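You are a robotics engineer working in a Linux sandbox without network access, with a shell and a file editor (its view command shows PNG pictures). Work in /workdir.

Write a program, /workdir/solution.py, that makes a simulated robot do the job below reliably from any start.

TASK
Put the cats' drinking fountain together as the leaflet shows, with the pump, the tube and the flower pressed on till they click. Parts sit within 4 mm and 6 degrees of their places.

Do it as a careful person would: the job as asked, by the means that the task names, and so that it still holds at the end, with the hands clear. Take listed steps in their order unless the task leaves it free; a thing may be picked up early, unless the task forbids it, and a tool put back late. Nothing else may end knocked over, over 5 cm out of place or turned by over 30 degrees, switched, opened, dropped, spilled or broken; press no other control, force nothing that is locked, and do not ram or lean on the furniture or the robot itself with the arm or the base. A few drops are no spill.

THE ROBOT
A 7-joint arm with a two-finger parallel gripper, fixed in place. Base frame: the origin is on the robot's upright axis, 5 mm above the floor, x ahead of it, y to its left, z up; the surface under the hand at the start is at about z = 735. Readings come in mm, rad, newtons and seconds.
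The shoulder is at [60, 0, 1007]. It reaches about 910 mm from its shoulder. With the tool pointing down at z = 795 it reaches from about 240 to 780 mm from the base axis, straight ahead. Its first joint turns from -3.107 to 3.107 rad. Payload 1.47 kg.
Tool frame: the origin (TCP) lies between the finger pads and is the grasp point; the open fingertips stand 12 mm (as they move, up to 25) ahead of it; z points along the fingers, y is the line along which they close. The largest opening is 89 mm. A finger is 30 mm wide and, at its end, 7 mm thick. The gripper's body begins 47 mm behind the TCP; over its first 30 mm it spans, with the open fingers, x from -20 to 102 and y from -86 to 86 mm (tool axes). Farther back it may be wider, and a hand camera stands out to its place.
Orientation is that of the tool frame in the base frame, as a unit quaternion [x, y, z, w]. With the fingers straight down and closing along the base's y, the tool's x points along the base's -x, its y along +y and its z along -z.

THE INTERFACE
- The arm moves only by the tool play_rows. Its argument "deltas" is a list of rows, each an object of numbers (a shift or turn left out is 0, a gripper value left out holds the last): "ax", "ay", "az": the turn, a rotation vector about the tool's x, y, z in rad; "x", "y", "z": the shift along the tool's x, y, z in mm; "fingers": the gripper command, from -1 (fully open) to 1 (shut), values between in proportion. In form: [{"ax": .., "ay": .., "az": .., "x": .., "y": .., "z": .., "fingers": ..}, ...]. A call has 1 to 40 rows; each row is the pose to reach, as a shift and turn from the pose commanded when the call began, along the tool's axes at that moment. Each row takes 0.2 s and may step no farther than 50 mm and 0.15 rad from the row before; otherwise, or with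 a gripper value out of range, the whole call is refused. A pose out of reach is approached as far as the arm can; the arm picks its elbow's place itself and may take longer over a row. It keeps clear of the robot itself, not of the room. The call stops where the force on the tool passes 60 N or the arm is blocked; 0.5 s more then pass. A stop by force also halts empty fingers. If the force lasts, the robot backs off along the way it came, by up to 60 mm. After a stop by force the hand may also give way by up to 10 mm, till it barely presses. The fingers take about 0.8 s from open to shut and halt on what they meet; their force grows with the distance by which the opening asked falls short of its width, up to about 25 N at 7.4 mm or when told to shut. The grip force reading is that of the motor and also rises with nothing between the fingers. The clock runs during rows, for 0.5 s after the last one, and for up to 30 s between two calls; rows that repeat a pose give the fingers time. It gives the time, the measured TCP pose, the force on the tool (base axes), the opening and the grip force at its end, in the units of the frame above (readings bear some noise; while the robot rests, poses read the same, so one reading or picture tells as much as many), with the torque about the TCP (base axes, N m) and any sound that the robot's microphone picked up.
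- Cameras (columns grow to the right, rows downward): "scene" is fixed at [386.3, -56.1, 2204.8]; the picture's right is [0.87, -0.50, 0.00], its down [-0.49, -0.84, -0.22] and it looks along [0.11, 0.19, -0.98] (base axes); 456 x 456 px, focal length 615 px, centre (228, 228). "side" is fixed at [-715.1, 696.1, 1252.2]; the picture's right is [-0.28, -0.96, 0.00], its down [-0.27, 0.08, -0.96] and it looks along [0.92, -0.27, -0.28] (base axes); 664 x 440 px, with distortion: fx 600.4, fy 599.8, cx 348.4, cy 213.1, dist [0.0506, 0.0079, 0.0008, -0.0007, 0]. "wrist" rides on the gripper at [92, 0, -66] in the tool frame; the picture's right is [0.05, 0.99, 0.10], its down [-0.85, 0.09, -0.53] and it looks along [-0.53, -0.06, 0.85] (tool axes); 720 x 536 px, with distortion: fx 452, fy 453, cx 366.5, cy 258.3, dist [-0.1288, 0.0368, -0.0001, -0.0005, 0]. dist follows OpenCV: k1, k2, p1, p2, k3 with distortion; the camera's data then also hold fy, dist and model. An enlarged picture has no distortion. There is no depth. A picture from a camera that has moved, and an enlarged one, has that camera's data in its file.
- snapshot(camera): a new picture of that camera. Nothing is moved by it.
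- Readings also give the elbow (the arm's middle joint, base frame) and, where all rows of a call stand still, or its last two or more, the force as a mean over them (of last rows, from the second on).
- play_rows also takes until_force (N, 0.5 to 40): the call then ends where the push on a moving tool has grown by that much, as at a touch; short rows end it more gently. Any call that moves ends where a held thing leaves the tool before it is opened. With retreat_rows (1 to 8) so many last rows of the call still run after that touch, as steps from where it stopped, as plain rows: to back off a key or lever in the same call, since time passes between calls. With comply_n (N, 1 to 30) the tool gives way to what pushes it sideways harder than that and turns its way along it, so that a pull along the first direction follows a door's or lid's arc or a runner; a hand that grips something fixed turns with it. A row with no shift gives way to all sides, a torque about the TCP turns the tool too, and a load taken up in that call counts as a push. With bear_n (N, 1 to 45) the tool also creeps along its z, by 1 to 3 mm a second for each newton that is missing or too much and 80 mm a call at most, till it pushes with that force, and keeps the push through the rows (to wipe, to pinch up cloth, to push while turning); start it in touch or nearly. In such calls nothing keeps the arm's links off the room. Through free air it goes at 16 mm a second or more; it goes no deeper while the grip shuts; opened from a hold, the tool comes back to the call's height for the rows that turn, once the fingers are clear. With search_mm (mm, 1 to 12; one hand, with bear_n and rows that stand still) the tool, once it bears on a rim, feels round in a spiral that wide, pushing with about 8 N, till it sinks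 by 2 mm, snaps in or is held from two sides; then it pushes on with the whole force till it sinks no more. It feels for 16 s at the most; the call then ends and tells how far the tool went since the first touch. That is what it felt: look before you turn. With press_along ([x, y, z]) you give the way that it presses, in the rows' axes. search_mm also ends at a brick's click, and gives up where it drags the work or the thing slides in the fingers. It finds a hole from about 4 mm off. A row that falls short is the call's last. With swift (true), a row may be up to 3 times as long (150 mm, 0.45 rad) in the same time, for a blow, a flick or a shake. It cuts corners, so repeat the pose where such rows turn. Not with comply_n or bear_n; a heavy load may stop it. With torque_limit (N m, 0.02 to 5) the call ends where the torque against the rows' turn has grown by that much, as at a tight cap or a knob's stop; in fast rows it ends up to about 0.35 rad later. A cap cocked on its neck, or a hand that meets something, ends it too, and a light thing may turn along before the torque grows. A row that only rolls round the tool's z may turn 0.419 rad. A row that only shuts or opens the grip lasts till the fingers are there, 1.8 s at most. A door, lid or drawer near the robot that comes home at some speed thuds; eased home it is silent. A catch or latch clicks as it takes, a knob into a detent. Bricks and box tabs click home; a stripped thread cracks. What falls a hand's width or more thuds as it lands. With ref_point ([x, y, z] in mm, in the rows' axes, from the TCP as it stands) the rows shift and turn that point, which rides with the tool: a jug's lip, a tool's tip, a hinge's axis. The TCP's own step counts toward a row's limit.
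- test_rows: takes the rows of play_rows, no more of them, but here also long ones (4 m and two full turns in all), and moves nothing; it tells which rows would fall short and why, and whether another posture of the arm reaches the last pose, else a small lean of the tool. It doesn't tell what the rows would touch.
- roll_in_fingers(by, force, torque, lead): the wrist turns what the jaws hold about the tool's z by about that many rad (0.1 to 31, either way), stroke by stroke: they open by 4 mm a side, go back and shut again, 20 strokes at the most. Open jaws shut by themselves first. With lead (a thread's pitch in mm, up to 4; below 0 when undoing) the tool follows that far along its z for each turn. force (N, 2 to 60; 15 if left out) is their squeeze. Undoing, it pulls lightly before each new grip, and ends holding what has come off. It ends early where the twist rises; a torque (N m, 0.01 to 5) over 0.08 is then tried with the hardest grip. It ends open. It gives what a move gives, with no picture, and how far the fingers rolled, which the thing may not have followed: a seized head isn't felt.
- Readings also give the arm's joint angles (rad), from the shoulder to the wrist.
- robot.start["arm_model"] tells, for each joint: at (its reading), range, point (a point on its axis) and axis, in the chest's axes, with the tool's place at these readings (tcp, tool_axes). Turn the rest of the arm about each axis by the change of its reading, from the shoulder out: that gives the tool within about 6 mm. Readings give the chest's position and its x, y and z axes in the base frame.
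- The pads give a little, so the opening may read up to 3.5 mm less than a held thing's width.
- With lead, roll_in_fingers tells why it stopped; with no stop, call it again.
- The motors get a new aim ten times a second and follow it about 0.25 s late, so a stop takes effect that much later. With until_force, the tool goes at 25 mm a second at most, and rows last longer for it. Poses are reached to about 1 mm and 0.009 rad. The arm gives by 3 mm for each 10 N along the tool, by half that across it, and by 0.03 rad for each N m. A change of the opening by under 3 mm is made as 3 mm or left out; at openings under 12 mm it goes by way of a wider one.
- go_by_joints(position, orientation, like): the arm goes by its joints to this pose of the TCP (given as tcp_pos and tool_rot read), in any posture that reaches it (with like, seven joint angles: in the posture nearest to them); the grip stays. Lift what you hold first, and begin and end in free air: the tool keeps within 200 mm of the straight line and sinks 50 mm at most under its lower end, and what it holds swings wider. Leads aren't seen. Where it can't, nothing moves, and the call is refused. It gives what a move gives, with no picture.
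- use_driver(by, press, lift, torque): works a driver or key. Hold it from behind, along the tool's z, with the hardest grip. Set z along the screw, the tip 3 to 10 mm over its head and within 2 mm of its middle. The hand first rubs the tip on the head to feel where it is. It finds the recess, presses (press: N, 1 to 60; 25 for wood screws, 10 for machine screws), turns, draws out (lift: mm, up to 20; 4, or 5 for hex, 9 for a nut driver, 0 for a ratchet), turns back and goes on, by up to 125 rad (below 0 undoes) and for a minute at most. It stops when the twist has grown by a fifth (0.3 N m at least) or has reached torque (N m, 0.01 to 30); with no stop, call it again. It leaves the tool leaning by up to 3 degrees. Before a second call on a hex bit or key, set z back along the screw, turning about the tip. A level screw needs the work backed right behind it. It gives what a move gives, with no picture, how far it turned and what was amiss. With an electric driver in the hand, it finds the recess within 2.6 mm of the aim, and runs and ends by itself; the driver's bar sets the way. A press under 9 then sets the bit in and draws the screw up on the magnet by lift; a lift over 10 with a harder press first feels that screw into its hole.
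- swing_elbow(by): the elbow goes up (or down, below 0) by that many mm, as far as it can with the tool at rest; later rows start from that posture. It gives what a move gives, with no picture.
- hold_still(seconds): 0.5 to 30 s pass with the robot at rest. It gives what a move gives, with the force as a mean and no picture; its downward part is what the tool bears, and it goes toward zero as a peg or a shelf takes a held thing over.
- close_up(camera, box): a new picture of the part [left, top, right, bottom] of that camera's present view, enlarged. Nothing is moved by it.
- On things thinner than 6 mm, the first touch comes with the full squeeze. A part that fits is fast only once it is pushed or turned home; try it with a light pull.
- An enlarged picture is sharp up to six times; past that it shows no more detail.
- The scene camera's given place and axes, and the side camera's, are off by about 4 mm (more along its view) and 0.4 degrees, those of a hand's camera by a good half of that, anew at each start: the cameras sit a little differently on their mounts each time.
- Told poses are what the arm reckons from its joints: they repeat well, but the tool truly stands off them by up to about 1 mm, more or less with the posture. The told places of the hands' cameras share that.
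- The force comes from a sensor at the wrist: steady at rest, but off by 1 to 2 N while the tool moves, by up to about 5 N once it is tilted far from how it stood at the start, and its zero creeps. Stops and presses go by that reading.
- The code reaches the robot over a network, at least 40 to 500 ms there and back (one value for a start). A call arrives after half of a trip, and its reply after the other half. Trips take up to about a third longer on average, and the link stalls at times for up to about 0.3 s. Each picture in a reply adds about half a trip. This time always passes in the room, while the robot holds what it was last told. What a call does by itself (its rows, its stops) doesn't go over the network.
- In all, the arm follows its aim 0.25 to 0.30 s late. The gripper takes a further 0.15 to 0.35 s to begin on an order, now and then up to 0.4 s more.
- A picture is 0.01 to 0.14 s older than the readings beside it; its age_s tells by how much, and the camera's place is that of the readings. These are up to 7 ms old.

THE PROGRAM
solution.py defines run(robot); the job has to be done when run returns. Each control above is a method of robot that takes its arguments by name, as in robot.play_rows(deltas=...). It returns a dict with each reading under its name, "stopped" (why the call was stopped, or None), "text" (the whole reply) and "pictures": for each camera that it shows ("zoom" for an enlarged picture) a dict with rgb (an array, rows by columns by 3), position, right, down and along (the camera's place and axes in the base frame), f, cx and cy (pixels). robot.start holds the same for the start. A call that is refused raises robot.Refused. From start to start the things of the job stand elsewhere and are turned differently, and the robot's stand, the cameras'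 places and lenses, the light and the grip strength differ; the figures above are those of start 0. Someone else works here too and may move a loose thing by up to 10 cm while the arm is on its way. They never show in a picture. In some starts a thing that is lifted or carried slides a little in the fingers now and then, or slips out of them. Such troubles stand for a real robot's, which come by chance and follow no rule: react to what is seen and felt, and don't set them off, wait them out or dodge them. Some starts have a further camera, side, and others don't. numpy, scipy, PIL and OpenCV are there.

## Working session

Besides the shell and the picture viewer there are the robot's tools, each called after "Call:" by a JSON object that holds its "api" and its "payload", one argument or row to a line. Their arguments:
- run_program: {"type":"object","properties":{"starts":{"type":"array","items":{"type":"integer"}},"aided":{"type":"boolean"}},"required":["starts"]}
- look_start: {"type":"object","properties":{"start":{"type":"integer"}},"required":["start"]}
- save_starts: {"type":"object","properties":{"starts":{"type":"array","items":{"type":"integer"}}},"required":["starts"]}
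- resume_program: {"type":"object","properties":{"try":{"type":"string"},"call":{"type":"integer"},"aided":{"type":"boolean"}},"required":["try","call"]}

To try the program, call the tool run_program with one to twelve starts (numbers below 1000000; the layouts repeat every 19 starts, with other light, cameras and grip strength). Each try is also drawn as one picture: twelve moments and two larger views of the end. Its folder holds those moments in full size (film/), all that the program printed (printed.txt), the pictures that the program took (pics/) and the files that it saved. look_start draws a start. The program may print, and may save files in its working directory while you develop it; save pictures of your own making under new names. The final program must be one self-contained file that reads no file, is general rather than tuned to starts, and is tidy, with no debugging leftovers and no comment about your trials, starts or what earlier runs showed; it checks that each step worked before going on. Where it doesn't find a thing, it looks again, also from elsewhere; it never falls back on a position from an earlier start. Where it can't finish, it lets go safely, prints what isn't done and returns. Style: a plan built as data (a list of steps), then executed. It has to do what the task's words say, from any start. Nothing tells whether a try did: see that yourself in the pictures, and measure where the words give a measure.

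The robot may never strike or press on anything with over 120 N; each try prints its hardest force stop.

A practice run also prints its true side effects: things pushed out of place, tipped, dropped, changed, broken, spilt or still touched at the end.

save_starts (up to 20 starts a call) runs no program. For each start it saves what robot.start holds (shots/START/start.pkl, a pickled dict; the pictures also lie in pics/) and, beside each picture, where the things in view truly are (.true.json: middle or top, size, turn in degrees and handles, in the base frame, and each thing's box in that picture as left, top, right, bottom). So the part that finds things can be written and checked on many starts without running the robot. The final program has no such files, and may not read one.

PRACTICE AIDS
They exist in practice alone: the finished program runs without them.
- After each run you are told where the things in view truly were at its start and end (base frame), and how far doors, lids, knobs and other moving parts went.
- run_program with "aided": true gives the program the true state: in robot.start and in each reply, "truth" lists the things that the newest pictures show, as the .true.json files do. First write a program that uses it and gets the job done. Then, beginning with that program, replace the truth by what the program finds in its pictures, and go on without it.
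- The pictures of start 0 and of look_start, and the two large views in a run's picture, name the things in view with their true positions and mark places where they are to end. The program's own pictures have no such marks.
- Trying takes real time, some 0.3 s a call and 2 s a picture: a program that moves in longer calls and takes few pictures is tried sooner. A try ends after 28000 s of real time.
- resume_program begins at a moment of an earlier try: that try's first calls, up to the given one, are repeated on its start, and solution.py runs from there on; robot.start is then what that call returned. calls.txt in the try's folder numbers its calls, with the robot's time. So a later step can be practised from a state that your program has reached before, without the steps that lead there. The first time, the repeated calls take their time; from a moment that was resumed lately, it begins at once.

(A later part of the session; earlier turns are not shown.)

```bash
cd /workdir && cat src/50_arm.py src/60_cell.py src/70_handling.py
```

```text
# ---------------------------------------------------------------------------- moving the arm


class Trouble(Exception):
    """A step did not go as planned."""


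class Slipped(Trouble):
    """The load has left the fingers."""


class Arm:
    """Moves the tool through poses of the base frame."""

    def __init__(self, robot):
        self.robot, self.reading = robot, robot.start
        self.aim = self.pose    # the pose last commanded, from which rows are counted
        self.clicks = 0

    @property
    def pose(self):
        return shift(*self.reading["tcp_pos"]) @ turn(*Rotation.from_quat(self.reading["tool_rot"]).as_rotvec())

    @property
    def opening(self):
        return float(np.clip(self.reading["gripper_width"], 0, WIDE_OPEN))

    @property
    def force(self):
        return np.array(self.reading["wrist_force"], float)

    def play(self, poses, opening=None, **options):
        """Goes through the poses; gives the reason if it was stopped on the way."""
        for start in range(0, len(poses), 40):
            batch = poses[start:start + 40]
            steps = [inverse(self.aim) @ pose for pose in batch]
            numbers = np.round([(*step[:3, 3], *rotation_vector(step)) for step in steps], 5)
            rows = [dict(zip(("x", "y", "z", "ax", "ay", "az"), row)) for row in numbers.tolist()]
            if opening is not None:
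                rows[0]["fingers"] = float(np.clip(1 - 2 * opening / WIDE_OPEN, -1, 1))
            self.reading = self.robot.play_rows(deltas=rows, **options)
            self.clicks += any(sound in str(self.reading.get("heard")) for sound in ("snap", "click"))
            stopped, reached = self.reading["stopped"], self.pose
            gap, angle = difference(batch[-1], reached)
            if not stopped:
                trust = 0.25 * (gap < 3 and np.linalg.norm(self.force) < 3)
                self.aim = shift(*trust * (reached - batch[-1])[:3, 3]) @ batch[-1]
            else:
                self.aim = shift(*(reached - batch[-1])[:3, 3]) @ batch[-1] if angle < 0.015 else reached
                if "left the tool" in stopped:
                    raise Slipped("the part slipped out of the fingers")
                return stopped
        return None

    def straight(self, goal, step):
        gap, angle = difference(self.aim, goal)
        count = int(max(gap / step, angle / 0.13)) + 1
        way, rotation = (goal - self.aim)[:3, 3], rotation_vector(inverse(self.aim) @ goal)
        return [shift(*way * k) @ self.aim @ turn(*rotation * k) for k in np.arange(1, count + 1) / count]

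    def follow(self, poses, opening=None):
        stopped = self.play(poses, opening)
        if stopped:
            raise Trouble(f"a move was stopped: {stopped}")

    def move(self, goal, step=25):
        if np.any(np.greater(difference(self.aim, goal), (0.2, 0.002))):
            self.follow(self.straight(goal, step))

    def feel(self, goal, force=4.0, step=2.0):
        """Moves gently toward the goal; tells whether it touched something first."""
        return self.play(self.straight(goal, step), until_force=force) is not None

    def grip(self, opening):
        self.play([self.aim], opening)

    def arc(self, start, goal, step):
        """Poses that swing round the shoulder from start to goal without winding up the wrist."""
        def polar(pose):
            bearing = azimuth(pose[:3, 3])
            local = turn(0, 0, -bearing) @ pose
            lean = swing(-UP, local[:3, 2])
            roll = direction((turn(*-lean) @ local)[:3, 0])
            return np.r_[stretch(pose[:3, 3]), bearing, pose[2, 3], roll, lean]

        def between(share):
            reach, bearing, height, roll, *lean = here + share * (there - here)
            return (shift(*SHOULDER * FLAT) @ turn(0, 0, bearing) @ shift(reach, 0, height)
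                    @ turn(*lean) @ pointing_down(roll))

        here, there = polar(start), polar(goal)
        wrist_roll = self.reading["joint angles"][6]
        here[3] = wrap(here[3] + wrist_roll) - wrist_roll
        coarse = [between(share) for share in np.linspace(0, 1, 11)]
        count = int(10 * np.max([np.divide(difference(a, b), (step, 0.13)) for a, b in zip(coarse, coarse[1:])])) + 1
        return [between(share) for share in np.linspace(0, 1, count + 1)]


# ---------------------------------------------------------------------------- the work place

ROUGH_TABLE_HEIGHT = 735.0
SURVEY_ORDER = ("bowl", "dish", "basket", "filter", "filter", "flower", "sponge", "pump", "tube")


def cheapest(options, extra_cost=lambda option: 0.0):
    """Of (cost, option) pairs, the one whose cost with the extra cost is least; (inf, None) if none will do."""
    best = np.inf, None
    for cost, option in sorted(options, key=first)[:600]:
        if cost >= best[0]:
            break
        best = min(best, (cost + extra_cost(option), option), key=first)
    return best


class Workplace:
    """What is known of the table and the parts, and the ways to look at them and move among them."""

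    def __init__(self, robot):
        self.robot, self.arm = robot, Arm(robot)
        self.parts = [Part(kind) for kind in SURVEY_ORDER]
        self.bowl = self.parts[0]
        self.table = ROUGH_TABLE_HEIGHT
        self.camera = inverse(self.arm.pose) @ View(robot.start["pictures"]["wrist"]).pose
        self.camera_error, self.scene_error = np.eye(4), np.zeros(3)
        scene = View(robot.start["pictures"]["scene"])
        self.centre = scene.on_level([scene.size / 2], self.table)[0]
        self.load, self.held = None, None   # the part in the fingers, and its pose in the tool frame

    def known(self, *but):
        return [part for part in self.parts if part.pose is not None and part not in (*but, self.load)]

    def on_table(self, place):
        return place * FLAT + self.table * UP

    # -- moving

    def hand(self, tool, opening):
        return apply(tool, np.vstack([hand_skin(round(opening)), apply(self.camera, CAMERA_SKIN)]))

    def crowding(self, tool, opening, parts):
        """The cost of how near the hand comes to the table and the parts; infinite if it touches."""
        points, joints = self.hand(tool, opening), wrist_joints(tool)
        if min(points[:, 2].min(), joints[:, 2].min() - JOINT_RADIUS) < self.table + 1:
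            return np.inf
        cost = 0.0
        for part in parts:
            hull = apply(part.pose, part.hull)
            near = points[np.all((points > hull.min(0) - 14) & (points < hull.max(0) + 14), axis=1)]
            gap = min(part.distance(near).min(initial=14), part.distance(joints).min() - JOINT_RADIUS)
            if gap < 1.5:
                return np.inf
            cost += 1.5 * ramp(gap, 14, 1.5) ** 3
        return cost

    def ceiling(self):
        """A height that passes over all the parts."""
        return max([part.top for part in self.known()] + [self.table + 85]) + 16

    def aloft(self, tool):
        """The tool's pose, raised to pass over the parts: over all, or with a load over those nearby."""
        points = np.vstack([self.hand(tool, self.arm.opening if self.load else 20),
                            wrist_joints(tool) - JOINT_RADIUS * UP])
        if not self.load:
            return raised(tool, max(self.ceiling() - points[:, 2].min(), 0))
        hull = self.load.hull
        points = np.vstack([points, apply(tool @ self.held, np.vstack([hull, hull * [0.4, 0.4, 1]]))])
        lift = self.table + (25 if len(self.known()) == len(self.parts) - 1 else 100) - points[:, 2].min()
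        for part in self.known():
            near = np.linalg.norm((points - part.place) * FLAT, axis=1) < part.extent + 45
            lift = max(lift, part.top + 16 - points[near, 2].min(initial=np.inf))
        return raised(tool, max(lift, 0))

    def travel(self, goal, opening=None):
        """Up, over and down to the goal."""
        if level_gap(self.arm.aim, goal) > 5 or difference(self.arm.aim, goal)[1] > 0.05:
            path = [self.aloft(pose) for pose in self.arm.arc(self.arm.aim, goal, 25 if self.load else 35)]
            heights, index = np.array(path)[:, 2, 3], np.arange(len(path))
            smooth = (heights - 25 * np.abs(index[:, None] - index)).max(1)
            path = [raised(pose, lift) for pose, lift in zip(path, smooth - heights)]
            self.arm.move(path[0])
            self.arm.follow(path[1:], opening)
        self.arm.move(goal)
        if opening is not None and abs(opening - self.arm.opening) > 3:
            self.arm.grip(opening)

    # -- looking

    def view(self):
        picture = self.robot.snapshot(camera="wrist")["pictures"]["wrist"]
        return View(picture, self.camera_error, self.arm.pose, self.arm.opening)

    def view_of(self, place, side=0.0, distance=230, lean=0.0):
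        """Takes the hand camera to a view of the place; side is its turn away from the far side."""
        options = []
        for turned, leaning, above in product(around(24), (0, 0.25, 0.5, 0.7), (0.08, 0.3)):
            sight = self.camera[:3, :3] @ [0, -np.sin(above), np.cos(above)]
            tool = (shift(*place) @ pointing_down(azimuth(place) + side + turned, leaning)
                    @ shift(*-self.camera[:3, 3] - distance * sight))
            sight = tool[:3, :3] @ sight
            tool = shift(*sight / sight[2] * (self.aloft(tool) - tool)[2, 3]) @ tool
            cost = abs(wrap(turned)) + 2 * abs(leaning - lean) + 3 * (0.3 - above if self.load else above)
            options.append((cost + 0.5 * posture(tool)[0], tool))
        _, tool = cheapest(options)
        if tool is None:
            raise Trouble("the hand camera cannot get near enough")
        self.travel(self.aloft(tool), None if self.load else WIDE_OPEN)
        return self.view()

    def park(self):
        """Swings the arm aside, clear of the parts and of the scene camera's view."""
        bearing = azimuth(self.centre) - 1.5
        self.travel(shift(*SHOULDER + 420 * heading(bearing) - 50 * UP) @ pointing_down(bearing))

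    def scene_view(self):
        self.park()
        view = View(self.robot.snapshot(camera="scene")["pictures"]["scene"])
        view.pose = shift(*self.scene_error) @ view.pose
        return view

    def spot(self, view, centre, wanted):
        """Looks for the wanted parts in a view from afar; those that do not show become unknown."""
        table = TableMap(view, self.on_table(centre))
        for part in self.known(*wanted):
            table.explain(part)
        for part in wanted:
            merit, part.pose = table.search(part)
            note("spot", part.kind, merit, part.pose is not None and part.place)
            if merit < 0.25:
                part.pose = None
                continue
            if part is self.bowl:
                fit_size(view, part, 30)
                self.rescale()
            part.pose = best_fit([view], part, [part.pose], 0.25 * part.shape.radius, keep=1)[1]
            table.explain(part)

    def survey(self, needed):
        """Finds the loose parts in the scene camera's picture, and the needed one from the hand's if not."""
        self.spot(self.scene_view(), self.centre, [part for part in self.parts if not part.seated])
        for aside in (-0.55, 0, 0.55):
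            if needed.pose is None:
                centre = self.on_table(SHOULDER + 560 * heading(azimuth(self.centre) + aside))
                self.spot(self.view_of(centre, distance=460, lean=0.5), centre, [needed])

    def rescale(self):
        for part in self.parts:
            part.scale = self.bowl.scale

    def locate(self, part):
        """Finds a loose part's exact pose with the hand camera."""
        for _ in range(4):
            if part.pose is None:
                self.survey(part)
            if part.pose is None:
                break
            place = self.on_table(part.place)
            part.pose = None
            part.misses.append(place)
            view = self.view_of(place + 15 * UP, distance=200 + 0.6 * part.shape.radius)
            quality, pose = best_fit([view], part, resting_poses(part, place, 90), 22, others=self.known())
            note("locate", part.kind, quality, pose[:3, 3], tilt_of(pose))
            if quality > 0.6:
                part.pose = pose
                break
        part.misses.clear()
        if part.pose is None:
            raise Trouble(f"the {part.kind} was not found")


# ---------------------------------------------------------------------------- taking and placing parts

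# Per kind: the width between the pads, and the heights at which to take it, the best first.
GRIP_SPOTS = {"pump": (44, (16, 20, 24)), "sponge": (58, (16, 20)), "tube": (18, (66, 58, 44)),
              "basket": (30, (18, 23)), "filter": (28, (19.5, 23)), "dish": (31, (22, 26)),
              "flower": (52, (18, 22))}
TAB_THICKNESS = 12
FINGER_PLAY = 10.0      # how much wider than a part the fingers open
SQUEEZE = {"sponge": 7.0}


@dataclass
class Grip:
    tool: np.ndarray    # the tool's pose in the part's frame
    width: float


def grips_of(part):
    """The ways to take the part as it lies, each with a cost."""
    width, heights = GRIP_SPOTS[part.kind]
    axis, is_filter = part.pose[:3, 2], part.kind == "filter"
    if abs(axis[2]) > 0.85 or is_filter:
        frame = part.pose @ turn(np.pi * (axis[2] < 0), 0, 0)
        yaws, leans, pads = around(4 if is_filter else 24), (0, 0.22, 0.4, 0.55, 0.7), ((0, 6),)
    else:
        frame = turn(0, 0, direction(axis))
        yaws, leans = around(2), (0, 0.3, -0.3, 0.6, -0.6, 0.8, 0.95, 1.1)
        pads = ((0, 6), (-7, 6), (7, 6), (-8, 3), (8, 3), (-10, 3), (-11, 2))
    for yaw, lean, (rank, height), (offset, bite) in product(yaws, leans, enumerate(heights), pads):
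        across = is_filter and abs(np.cos(yaw)) > 0.5
        held = part.scale * (TAB_THICKNESS if across else width)
        tool = inverse(part.pose) @ frame @ pointing_down(yaw, lean)
        tool[:3, 3] = part.scale * np.array([0, TAB_Y * is_filter, height])
        cost = 0.3 * rank + 0.02 * abs(offset) + 0.05 * (6 - bite) + 0.5 * across
        yield cost, Grip(tool @ shift(-offset, 0, bite - fingertip(held)), held)


class Handler(Workplace):
    """Takes parts, watches them in the fingers and lets them go."""

    def __init__(self, robot):
        super().__init__(robot)
        self.width = 0.0        # of the load, between the pads
        self.worktop = None     # outline of the area that is known to be table

    # -- choosing

    def strain(self, tools):
        """The cost for the arm to work at each tool pose and to rise from it."""
        lean = np.arccos(np.clip(-tools[..., 2, 2], -1, 1))
        above = tools.copy()
        above[..., 2, 3] = np.maximum(self.ceiling() + 40, tools[..., 2, 3] + 65)
        return np.where(lean < 1.15, lean ** 2 + 0.5 * (lean + posture(tools)[0] + posture(above)[0]), np.inf)

    def tightness(self, pose, grip, parts):
        """The crowding of the hand, from open to shut, round a part at the pose."""
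        opening = grip.width + FINGER_PLAY
        return self.crowding(pose @ grip.tool @ shift(0, 0, fingertip(grip.width) - fingertip(opening)), opening, parts)

    def choose_grip(self, part, pose, goals):
        """The cost of the best way to take the part from the pose to one of the goals, and its grip."""
        lying, others = Part(part.kind, pose, part.scale), self.known(part)
        costs, grips = zip(*grips_of(lying))
        costs = costs + self.strain(pose @ np.array([grip.tool for grip in grips]))
        picks = [(cost + self.tightness(pose, grip, others + [lying]), grip)
                 for cost, grip in zip(costs, grips) if cost < np.inf]
        pairs = [(cost + more, (goal, grip)) for cost, grip in sorted(picks, key=first)[:80] if cost < np.inf
                 for more, goal in self.rate_goals(goals, grip)]
        cost, pair = cheapest(pairs, lambda pair: self.tightness(*pair, others))
        return cost, pair and pair[1]

    def rate_goals(self, goals, grip):
        strains = self.strain(np.array([goal for _, goal in goals]).reshape(-1, 4, 4) @ grip.tool)
        return [(cost + strain, goal) for (cost, goal), strain in zip(goals, strains)]

    def choose_goal(self, goals):
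        """The best of the (cost, pose) goals for the load as it sits in the fingers now."""
        grip = Grip(inverse(self.held), self.width)
        rated = [(cost + 0.1 * difference(goal @ grip.tool, self.arm.aim)[1], goal)
                 for cost, goal in self.rate_goals(goals, grip)]
        _, goal = cheapest(rated, lambda goal: self.tightness(goal, grip, self.known()))
        if goal is None:
            raise Trouble(f"the {self.load.kind} cannot be placed as it is held")
        return goal

    def free_spots(self, part, count):
        """Places on the table, apart from each other, with room for the part and the hand."""
        cells = (grid_of(500)[::8, ::8] + self.on_table(self.bowl.place)).reshape(-1, 3)
        room = np.min([np.linalg.norm((cells - other.place) * FLAT, axis=1) - other.extent
                       for other in self.known(part)], axis=0) - part.extent
        inset = np.array([cv2.pointPolygonTest(self.worktop, cell[:2].tolist(), True) for cell in cells])
        cost = (ramp(room, 120, 0) ** 2 + 5 * ramp(room, 10, -60) + 5 * ramp(inset - part.extent, 15, -60)
                + np.abs(stretch(cells) - 520) / 300 + 5 * (stretch(cells) > stretch(self.bowl.place)))
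        spots = []
        for _ in range(count):
            spots.append(cells[cost.argmin()])
            cost[np.linalg.norm(cells - spots[-1], axis=1) < 80] = np.inf
        return spots

    # -- taking

    def take(self, part, grip):
        """Comes down on the part, checking on the way that it still lies there, grips it and lifts it."""
        self.travel(self.aloft(raised(part.pose @ grip.tool, 45)), WIDE_OPEN)
        self.confirm(part)
        self.arm.grip(grip.width + FINGER_PLAY)
        self.reach_down(part, raised(part.pose @ grip.tool, 30), 5)
        self.confirm(part)
        self.reach_down(part, part.pose @ grip.tool, 3)
        squeeze = SQUEEZE.get(part.kind)
        self.arm.grip(grip.width - (squeeze or 12))
        note("gripped", part.kind, self.arm.opening, grip.width, self.arm.reading["finger_force"])
        self.load, self.held, self.width = part, inverse(grip.tool), grip.width
        if abs(self.arm.opening + (squeeze or 0) - grip.width) > 4.5 or not self.load_seen(self.view()):
            self.let_go()
            raise Trouble(f"the fingers did not close on the {part.kind}")
        if self.arm.feel(raised(self.arm.aim, 20), force=9, step=4):
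            self.let_go()
            raise Trouble(f"the {part.kind} did not come up")

    def reach_down(self, part, tool, step):
        self.arm.move(raised(tool, (self.arm.aim - tool)[2, 3]))
        if self.arm.feel(tool, step=step) and (self.arm.pose - tool)[2, 3] > 2:
            self.rise()
            raise Trouble(f"the hand met something on its way to the {part.kind}")

    def confirm(self, part):
        quality, pose = best_fit([self.view()], part, [part.pose], 4, others=self.known(part))
        note("confirm", part.kind, quality, (pose - part.pose)[:3, 3])
        part.pose = pose
        if quality < 0.45:
            self.rise()
            part.pose = None
            raise Trouble(f"the {part.kind} no longer lies where it did")

    def load_seen(self, view):
        """Whether the load shows in the fingers; follows it if it has slid."""
        squash = np.diag([1, self.arm.opening / self.width if self.load.kind in SQUEEZE else 1, 1, 1])
        expected = view.tool @ squash @ self.held
        quality, pose = best_fit([view], self.load, [expected], 3, SPATIAL)
        if quality < 0.75:
            pivot = shift(0, 0, fingertip(view.opening) - 8)
            guesses = [view.tool @ shift(0, 0, slid) @ pivot @ turn(0, tipped, 0) @ inverse(pivot) @ squash @ self.held
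                       for slid in np.arange(-6, 13, 3) for tipped in np.arange(-0.3, 0.31, 0.05)]
            quality, pose = max((quality + 0.05, pose), best_fit([view], self.load, guesses, 10, SPATIAL), key=first)
        self.load.pose = pose @ inverse(expected) @ view.tool @ self.held
        note("in hand", quality, support([view], self.load, expected), (inverse(view.tool) @ self.load.pose - self.held)[:3, 3], view.tool[:3, :3].T @ rotation_vector(pose @ inverse(expected)))
        if quality > 0.45:
            self.held = inverse(view.tool) @ self.load.pose
        return quality > 0.45

    def watch_load(self, view):
        if not self.load_seen(view):
            raise Trouble(f"the {self.load.kind} does not sit in the fingers as it did")

    # -- putting down

    def rise(self):
        self.arm.move(self.aloft(raised(self.arm.aim, 5)), step=15)

    def let_go(self):
        self.load.pose = self.arm.pose @ self.held
        self.load = None
        self.arm.grip(self.width + FINGER_PLAY)
        self.rise()

    def put_down(self, goals=None):
        """Sets the load on the table: in one of the goals, or else wherever there is room."""
        part = self.load
        self.rise()
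        goals = goals or [(0.3 * rank + 0.3 * tilt_of(pose) * (part.kind != "tube"), pose)
                          for rank, spot in enumerate(self.free_spots(part, 3)) for pose in spun(part, spot)]
        self.travel(self.aloft(self.choose_goal(goals) @ inverse(self.held)))
        self.load_seen(self.view())
        tool = self.choose_goal(goals) @ inverse(self.held)
        self.travel(self.aloft(tool))
        self.arm.feel(raised(tool, -4), force=3)
        self.let_go()

    def touch_down(self, place, doubt):
        """Sets the shut fingertips on the place, whose height is in doubt; gives that height."""
        tools = np.array([shift(*place) @ pointing_down(yaw, lean) @ shift(13.0 * (lean > 0), 0, -fingertip(0))
                          for yaw in around(24) for lean in (0, 0.25, 0.5, 0.7)])
        _, tool = cheapest(list(zip(self.strain(tools) + (tools[:, 2, 2] > -0.99), tools)))
        if tool is None:
            raise Trouble("the place to touch is out of reach")
        self.travel(self.aloft(raised(tool, doubt)), 0)
        if self.arm.feel(raised(tool, doubt), step=5) or not self.arm.feel(raised(tool, -doubt), 3, step=1.5):
            self.rise()
            raise Trouble("the fingertips did not touch where they should")
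        return place[2] + (self.arm.pose - tool)[2, 3]

    def draw_nearer(self, part):
        """Slides a flat part toward the robot under the fingertips."""
        def hindrance(way):
            gaps = [np.linalg.norm((part.place + way - other.place) * FLAT) - other.extent - part.extent
                    for other in self.known(part)]
            return stretch(part.place + way) + 3 * max(5 - min(gaps), 0)

        way = min((length * heading(yaw) for yaw in around(24) for length in (45, 90)), key=hindrance)
        angles = np.array([0.5, np.pi - 0.5]) if part.kind == "filter" else around(16)
        contacts = apply(part.pose, part.scale * (0.68 * part.shape.radius * heading(angles) + 9 * UP))
        self.touch_down(max(contacts, key=lambda contact: contact @ unit(way) - stretch(contact)), 10)
        self.arm.play([self.arm.aim] * 3 + self.arm.straight(shift(*way) @ self.arm.aim, 5), bear_n=4)
        self.rise()
        part.pose = None

    def rearrange(self, part, goals):
        """Lays the part elsewhere on the table, so that from there it can be taken to a goal."""
        stages = [(self.choose_grip(part, pose, goals)[0] + 0.5 * rank, pose)
                  for rank, spot in enumerate(self.free_spots(part, 2)) for pose in resting_poses(part, spot, 12)]
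        stages = [(cost, pose @ turn(0, 0, spin)) for cost, pose in stages
                  for spin in (0, *([] if part.kind == "filter" else around(24)[1:]))]
        _, grip = self.choose_grip(part, part.pose, stages)
        if grip:
            self.take(part, grip)
            self.put_down(stages)
        elif part.shape.radius > 50 and stretch(part.place) > 700:
            self.draw_nearer(part)
        else:
            raise Trouble(f"the {part.kind} cannot be taken as it lies")
```

```bash
cd /workdir && cat src/10_geometry.py src/20_shapes.py src/25_robot.py
```

```text
"""Puts the cats' drinking fountain together, part by part, in the leaflet's order.

The scene camera finds the parts by colour and outline. The hand camera, calibrated on the
bowl, fits a model to each part's edges: on the table, in the fingers and in its seat. Grips are
chosen for reach and clearance. Seating is checked by touch, by sight and by the click.
Lengths are in mm, angles in rad, poses are 4 x 4 matrices in the base frame.
"""
from dataclasses import dataclass, field
from functools import lru_cache
from itertools import product
from operator import itemgetter

import cv2
import numpy as np
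from scipy.spatial import ConvexHull
from scipy.spatial.transform import Rotation

# ---------------------------------------------------------------------------- geometry

UP = np.array([0.0, 0.0, 1.0])
FLAT = np.array([1.0, 1.0, 0.0])
first = itemgetter(0)


def unit(v):
    return v / np.maximum(np.linalg.norm(v, axis=-1, keepdims=True), 1e-9)


def dot(a, b):
    return (a * b).sum(-1)


def wrap(angle):
    return (angle + np.pi) % (2 * np.pi) - np.pi


def heading(angle):
    """The level unit vector(s) of the given direction(s)."""
    return np.stack([np.cos(angle), np.sin(angle), np.zeros_like(angle, dtype=float)], axis=-1)


def direction(v):
    return np.arctan2(v[1], v[0])


def around(count):
    return np.arange(count) * 2 * np.pi / count


def ramp(value, zero, one):
    return np.clip((value - zero) / (one - zero), 0, 1)


def shift(x, y, z):
    pose = np.eye(4)
    pose[:3, 3] = x, y, z
    return pose


def turn(x, y, z):
    """The pose of a rotation vector."""
    pose = np.eye(4)
    pose[:3, :3] = cv2.Rodrigues(np.array([x, y, z], float))[0]
    return pose


def inverse(pose):
    return np.linalg.inv(pose)


def apply(pose, points):
    return np.asarray(points) @ pose[:3, :3].T + pose[:3, 3]


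def rotation_vector(pose):
    return Rotation.from_matrix(pose[:3, :3]).as_rotvec()


def swing(a, b):
    """The rotation vector that takes one unit vector to another the shortest way."""
    axis = np.cross(a, b)
    return unit(axis) * np.arctan2(np.linalg.norm(axis), a @ b)


def raised(pose, height):
    return shift(0, 0, height) @ pose


def turned_about(pose, point, rotation):
    return shift(*point) @ turn(*rotation) @ shift(*-np.asarray(point)) @ pose


def tilt_of(pose):
    return np.arccos(np.clip(pose[2, 2], -1, 1))


def level_gap(a, b):
    return np.linalg.norm(a[:2, 3] - b[:2, 3])


def difference(a, b):
    """Distance and angle between two poses."""
    return np.linalg.norm(a[:3, 3] - b[:3, 3]), np.linalg.norm(rotation_vector(inverse(a) @ b))


# ---------------------------------------------------------------------------- the parts' shapes
# Each part is described at its nominal size, standing on its origin with z up.


def beyond(*excess):
    """Signed distance to a solid, from how far a point exceeds each of its bounds."""
    excess = np.stack(np.broadcast_arrays(*excess))
    return np.sqrt((np.maximum(excess, 0) ** 2).sum(0)) + np.minimum(excess.max(0), 0)


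def outside(value, low, high):
    return np.maximum(low - value, value - high)


def ring(inner, outer, low, high, y_from=None):
    """Distance function of an upright ring or disc, optionally cut off at y_from."""
    def distance(p):
        radial = outside(np.hypot(p[..., 0], p[..., 1]), inner or -outer, outer)
        if y_from is not None:
            radial = np.maximum(radial, y_from - p[..., 1])
        return beyond(radial, outside(p[..., 2], low, high))
    return distance


def box(xs, ys, zs):
    """Distance function of a box."""
    return lambda p: beyond(*(outside(p[..., k], *span) for k, span in enumerate((xs, ys, zs))))


def curve(points, rounding=0.0):
    """Edge samples along a polyline: rows of place, tangent and the edge's rounding radius."""
    points = np.asarray(points, float)
    middles, tangents = (points[1:] + points[:-1]) / 2, unit(np.diff(points, axis=0))
    return np.c_[middles, tangents, np.full(len(middles), rounding)]


def circle(radius, height, rounding=0.0, span=(0, 2 * np.pi)):
    count = int((20 + 1.5 * radius) * (span[1] - span[0]) / (2 * np.pi))
    angles = span[0] + (np.arange(count) + 0.5) * (span[1] - span[0]) / count
    return np.c_[radius * heading(angles) + height * UP, heading(angles + np.pi / 2),
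                 np.full(count, rounding)]


def line(a, b, spacing=3.0):
    return curve(np.linspace(a, b, 2 + int(np.linalg.norm(np.subtract(a, b)) / spacing)))


def petals(height):
    angles = np.linspace(0, 2 * np.pi, 97)
    aside = wrap(8 * angles) / 8
    radius = 16.8 * np.cos(aside) + np.sqrt(10.1 ** 2 - (16.8 * np.sin(aside)) ** 2)
    return curve(radius[:, None] * heading(angles) + height * UP)


def half_moon(height):
    outer, notch, cut = 82.5, 16.5, 2.9
    edges = [circle(r, height, span=(np.arcsin(cut / r), np.pi - np.arcsin(cut / r)))
             for r in (outer, notch)]
    return np.vstack(edges + [line((k * notch, cut, height), (k * outer, cut, height)) for k in (-1, 1)])


TAB_Y = 47.1


def tab(half_width, height):
    return np.vstack([line((-11, TAB_Y + k * half_width, height), (11, TAB_Y + k * half_width, height))
                      for k in (-1, 1)]
                     + [line((k * 14, TAB_Y - 4, height), (k * 14, TAB_Y + 4, height)) for k in (-1, 1)])


@dataclass
class Shape:
    colour: str
    radius: float
    height: float
    solids: list                # distance functions
    edges: list                 # edges that show in a picture
    walls: list                 # (radius, low, high) of cylinders, whose outlines show too
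    period: float = 0.0         # the turn after which it looks the same; 0 if it is round
    rests: tuple = ((0.0, 0.0),)  # (tilt, height of the origin) in which it can lie

    def distance(self, points):
        return np.min([solid(points) for solid in self.solids], axis=0)


SHAPES = {
    "bowl": Shape(
        "blue", 97.3, 78,
        [ring(0, 89, 0, 8), ring(79, 89, 0, 46), ring(89.5, 97, 40, 77.5), ring(22.8, 26, 0, 13.5)],
        [circle(94.9, 76.6, 2.0), circle(90.8, 77.8, -1.0), circle(23.7, 14.1)],
        []),
    "pump": Shape(
        "black", 22, 44,
        [ring(0, 22, 0, 27), ring(0, 19, 0, 30), ring(0, 6, 0, 42.5)],
        [circle(21.9, 27.2), circle(6, 42.8), circle(6, 30.5), circle(22, 1.4)],
        [(22, 2, 27), (6, 30, 42.5)],
        rests=((0, 0), (np.pi / 2, 22))),
    "sponge": Shape(
        "blue", 29, 24,
        [ring(22.8, 28.8, 0, 23.3)],
        [circle(28.8, 23.6), circle(22.75, 23.2), circle(29, 1.1), circle(22.9, 1.1)],
        [(29, 1, 23)],
        rests=((0, 0), (np.pi / 2, 29))),
    "tube": Shape(
        "grey", 12.5, 85,
        [ring(6.3, 12.3, 0, 4.2), ring(6.3, 9, 0, 84)],
        [circle(12.3, 0), circle(12.4, 4.2), circle(6.8, 0.3), circle(8.9, 84.1), circle(6.2, 85)],
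        [(9, 8, 83), (12.4, 0, 4)],
        rests=((np.pi / 2 + 0.045, 12.6), (0, 0))),
    "basket": Shape(
        "light", 87.4, 28,
        [ring(9.7, 87, 0, 4), ring(84, 87, 0, 15.5), ring(9.7, 15, 0, 28),
         box((14, 85), (-1.5, 1.5), (0, 14)), box((-85, -14), (-1.5, 1.5), (0, 14))],
        [circle(87.15, 15.8), circle(84, 16.3), circle(9.6, 28.5), circle(14.75, 28.2)]
        + [line((k * 20, y, 14.2), (k * 80, y, 14.2)) for k in (-1, 1) for y in (-1.5, 1.5)],
        [(15, 12, 27)], period=np.pi),
    "filter": Shape(
        "dark", 82.7, 26,
        [ring(16.6, 82.5, 0, 10.6, y_from=2.9), box((-14, 14), (TAB_Y - 5.8, TAB_Y + 5.8), (0, 25.6))],
        [half_moon(10.6), half_moon(0.8), tab(5.8, 25.7), tab(6.3, 13.2)],
        [], period=2 * np.pi),
    "dish": Shape(
        "grey", 97.3, 32,
        [ring(9.7, 97, 0, 10), ring(93, 97, 0, 15), ring(9.7, 15.5, 0, 32)],
        [circle(96.85, 14.9), circle(93, 15.4), circle(87, 11.8), circle(9.6, 32.8), circle(15.5, 32)],
        [(15.5, 16, 30)]),
    "flower": Shape(
        "yellow", 26, 27,
        [ring(0, 14, 0, 20), ring(0, 24, 19, 24.5), ring(3.8, 8.5, 19, 28)],
        [petals(25), circle(3.7, 29.2), circle(9.1, 26.1), circle(14, 0.5)],
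        [(14, 1, 18)], period=np.pi / 4,
        rests=((0, 0), (np.pi, 27), (1.0, 11.8))),
}


@dataclass(eq=False)
class Part:
    kind: str
    pose: np.ndarray = None     # where it was last seen; None while that is unknown
    scale: float = 1.0
    seated: bool = False
    clicked: bool = False
    misses: list = field(default_factory=list)  # places where it was looked for in vain

    @property
    def shape(self):
        return SHAPES[self.kind]

    @property
    def middle(self):
        """Its middle, in its own frame."""
        return self.scale * np.array([0, 42 if self.kind == "filter" else 0, self.shape.height / 2])

    @property
    def place(self):
        return apply(self.pose, self.middle)

    @property
    def hull(self):
        """Points round its foot and its top that enclose it, in its own frame."""
        angles = np.linspace(0, np.pi, 13) if self.kind == "filter" else around(24)
        return self.scale * np.vstack([self.shape.radius * heading(angles) + height * UP
                                       for height in (0, self.shape.height)])

    @property
    def top(self):
        return apply(self.pose, self.hull)[:, 2].max()

    @property
    def extent(self):
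        """How far it reaches from its middle, seen from above."""
        return np.linalg.norm((apply(self.pose, self.hull) - self.place) * FLAT, axis=1).max()

    def distance(self, points, pose=None):
        local = apply(inverse(self.pose if pose is None else pose), points)
        return self.scale * self.shape.distance(local / self.scale)


# ---------------------------------------------------------------------------- the robot's shape

SHOULDER = np.array([60.0, 0.0, 1007.0])
UPPER_ARM, FOREARM, FOREARM_KINK, WRIST_OFFSET, HAND_LENGTH = 297.7, 351.2, 0.2225, 76.0, 247.0
JOINT_RADIUS, WIDE_OPEN = 60.0, 89.0


def azimuth(place):
    return direction(place - SHOULDER)


def stretch(place):
    return np.linalg.norm((place - SHOULDER) * FLAT, axis=-1)


def pointing_down(yaw, lean=0.0):
    """The tool's orientation with the camera toward yaw and the fingers leaning that way."""
    return turn(0, 0, yaw) @ turn(0, -lean, 0) @ turn(np.pi, 0, 0)


def fingertip(opening):
    """How far the fingertips stand ahead of the TCP; they swing on 55 mm links."""
    return np.sqrt(55.0 ** 2 - ((opening - 18) / 2) ** 2) - 30


def finger_boxes(opening):
    """Pads, fingers and knuckles as (x, y, z) spans in the tool frame."""
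    half, tip = opening / 2, fingertip(opening)
    pieces = ((15, 0, 7.5, 0, 17), (15, 0, 14, 17, 40), (18, 3, 24, 40, 52), (18, 3, 34, 52, 70),
              (18, 20, 48, 70, 110))
    return [((-x, x), sorted((side * (half + near), side * (half + far))), (tip - back, tip - front))
            for x, near, far, front, back in pieces for side in (-1, 1)]


def skin(spans, spacing):
    """Points over the faces of a box."""
    axes = [np.linspace(low, high, 2 + int((high - low) / spacing)) for low, high in spans]
    points = np.stack(np.meshgrid(*axes), axis=-1).reshape(-1, 3)
    return points[np.any((points == points.min(0)) | (points == points.max(0)), axis=1)]


@lru_cache(maxsize=None)
def hand_skin(opening):
    palm, body, bracket = ((-21, 21), (-30, 30), (-77, -46)), ((-44, 44), (-55, 55), (-150, -77)), \
        ((40, 112), (-22, 22), (-150, -90))
    return np.vstack([skin(spans, 5.5) for spans in finger_boxes(opening)]
                     + [skin(spans, 9) for spans in (palm, body, bracket)])


CAMERA_SKIN = skin(((-48, 48), (-15, 15), (-29, 3)), 8)


def posture(tools):
    """For tool poses: the strain on the arm (infinite if out of reach), the wrist and the forearm's axis."""
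    fingers, camera_side = tools[..., :3, 2], tools[..., :3, 0]
    heel = tools[..., :3, 3] - HAND_LENGTH * fingers - SHOULDER
    forearm = unit(heel * FLAT)
    for _ in range(5):
        offset = unit(forearm - dot(forearm, fingers)[..., None] * fingers)
        wrist = heel - WRIST_OFFSET * offset
        span, outward = np.linalg.norm(wrist, axis=-1), unit(wrist * FLAT)
        corner = np.arccos(np.clip((span ** 2 + FOREARM ** 2 - UPPER_ARM ** 2) / (2 * span * FOREARM), -1, 1))
        pitch = (np.arcsin(wrist[..., 2] / span) - corner - FOREARM_KINK)[..., None]
        forearm, under = outward * np.cos(pitch) + UP * np.sin(pitch), outward * np.sin(pitch) - UP * np.cos(pitch)
    bend = np.arccos(np.clip(dot(forearm, fingers), -1, 1))
    twist = np.abs(np.arctan2(dot(np.cross(forearm, under), fingers), dot(under, fingers)))
    roll = np.arccos(np.clip(dot(offset, camera_side), -1, 1))
    strain = (ramp(span, 600, 643) ** 2 + ramp(span, 340, 250) ** 2 + ramp(bend, 0.6, 0.25) ** 2
              + 0.2 * twist ** 2 + 0.06 * roll ** 2)
    reached = (250 < span) & (span < 643) & (bend > 0.25) & (twist < 1.6) & (roll < 2.6)
    return np.where(reached, strain, np.inf), wrist + SHOULDER, forearm


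def wrist_joints(tool):
    """The middles of balls that enclose the wrist and the end of the forearm."""
    _, wrist, forearm = posture(tool)
    return np.vstack([apply(tool, np.outer([-175, -215, -HAND_LENGTH], UP)), wrist, wrist - 80 * forearm])
```

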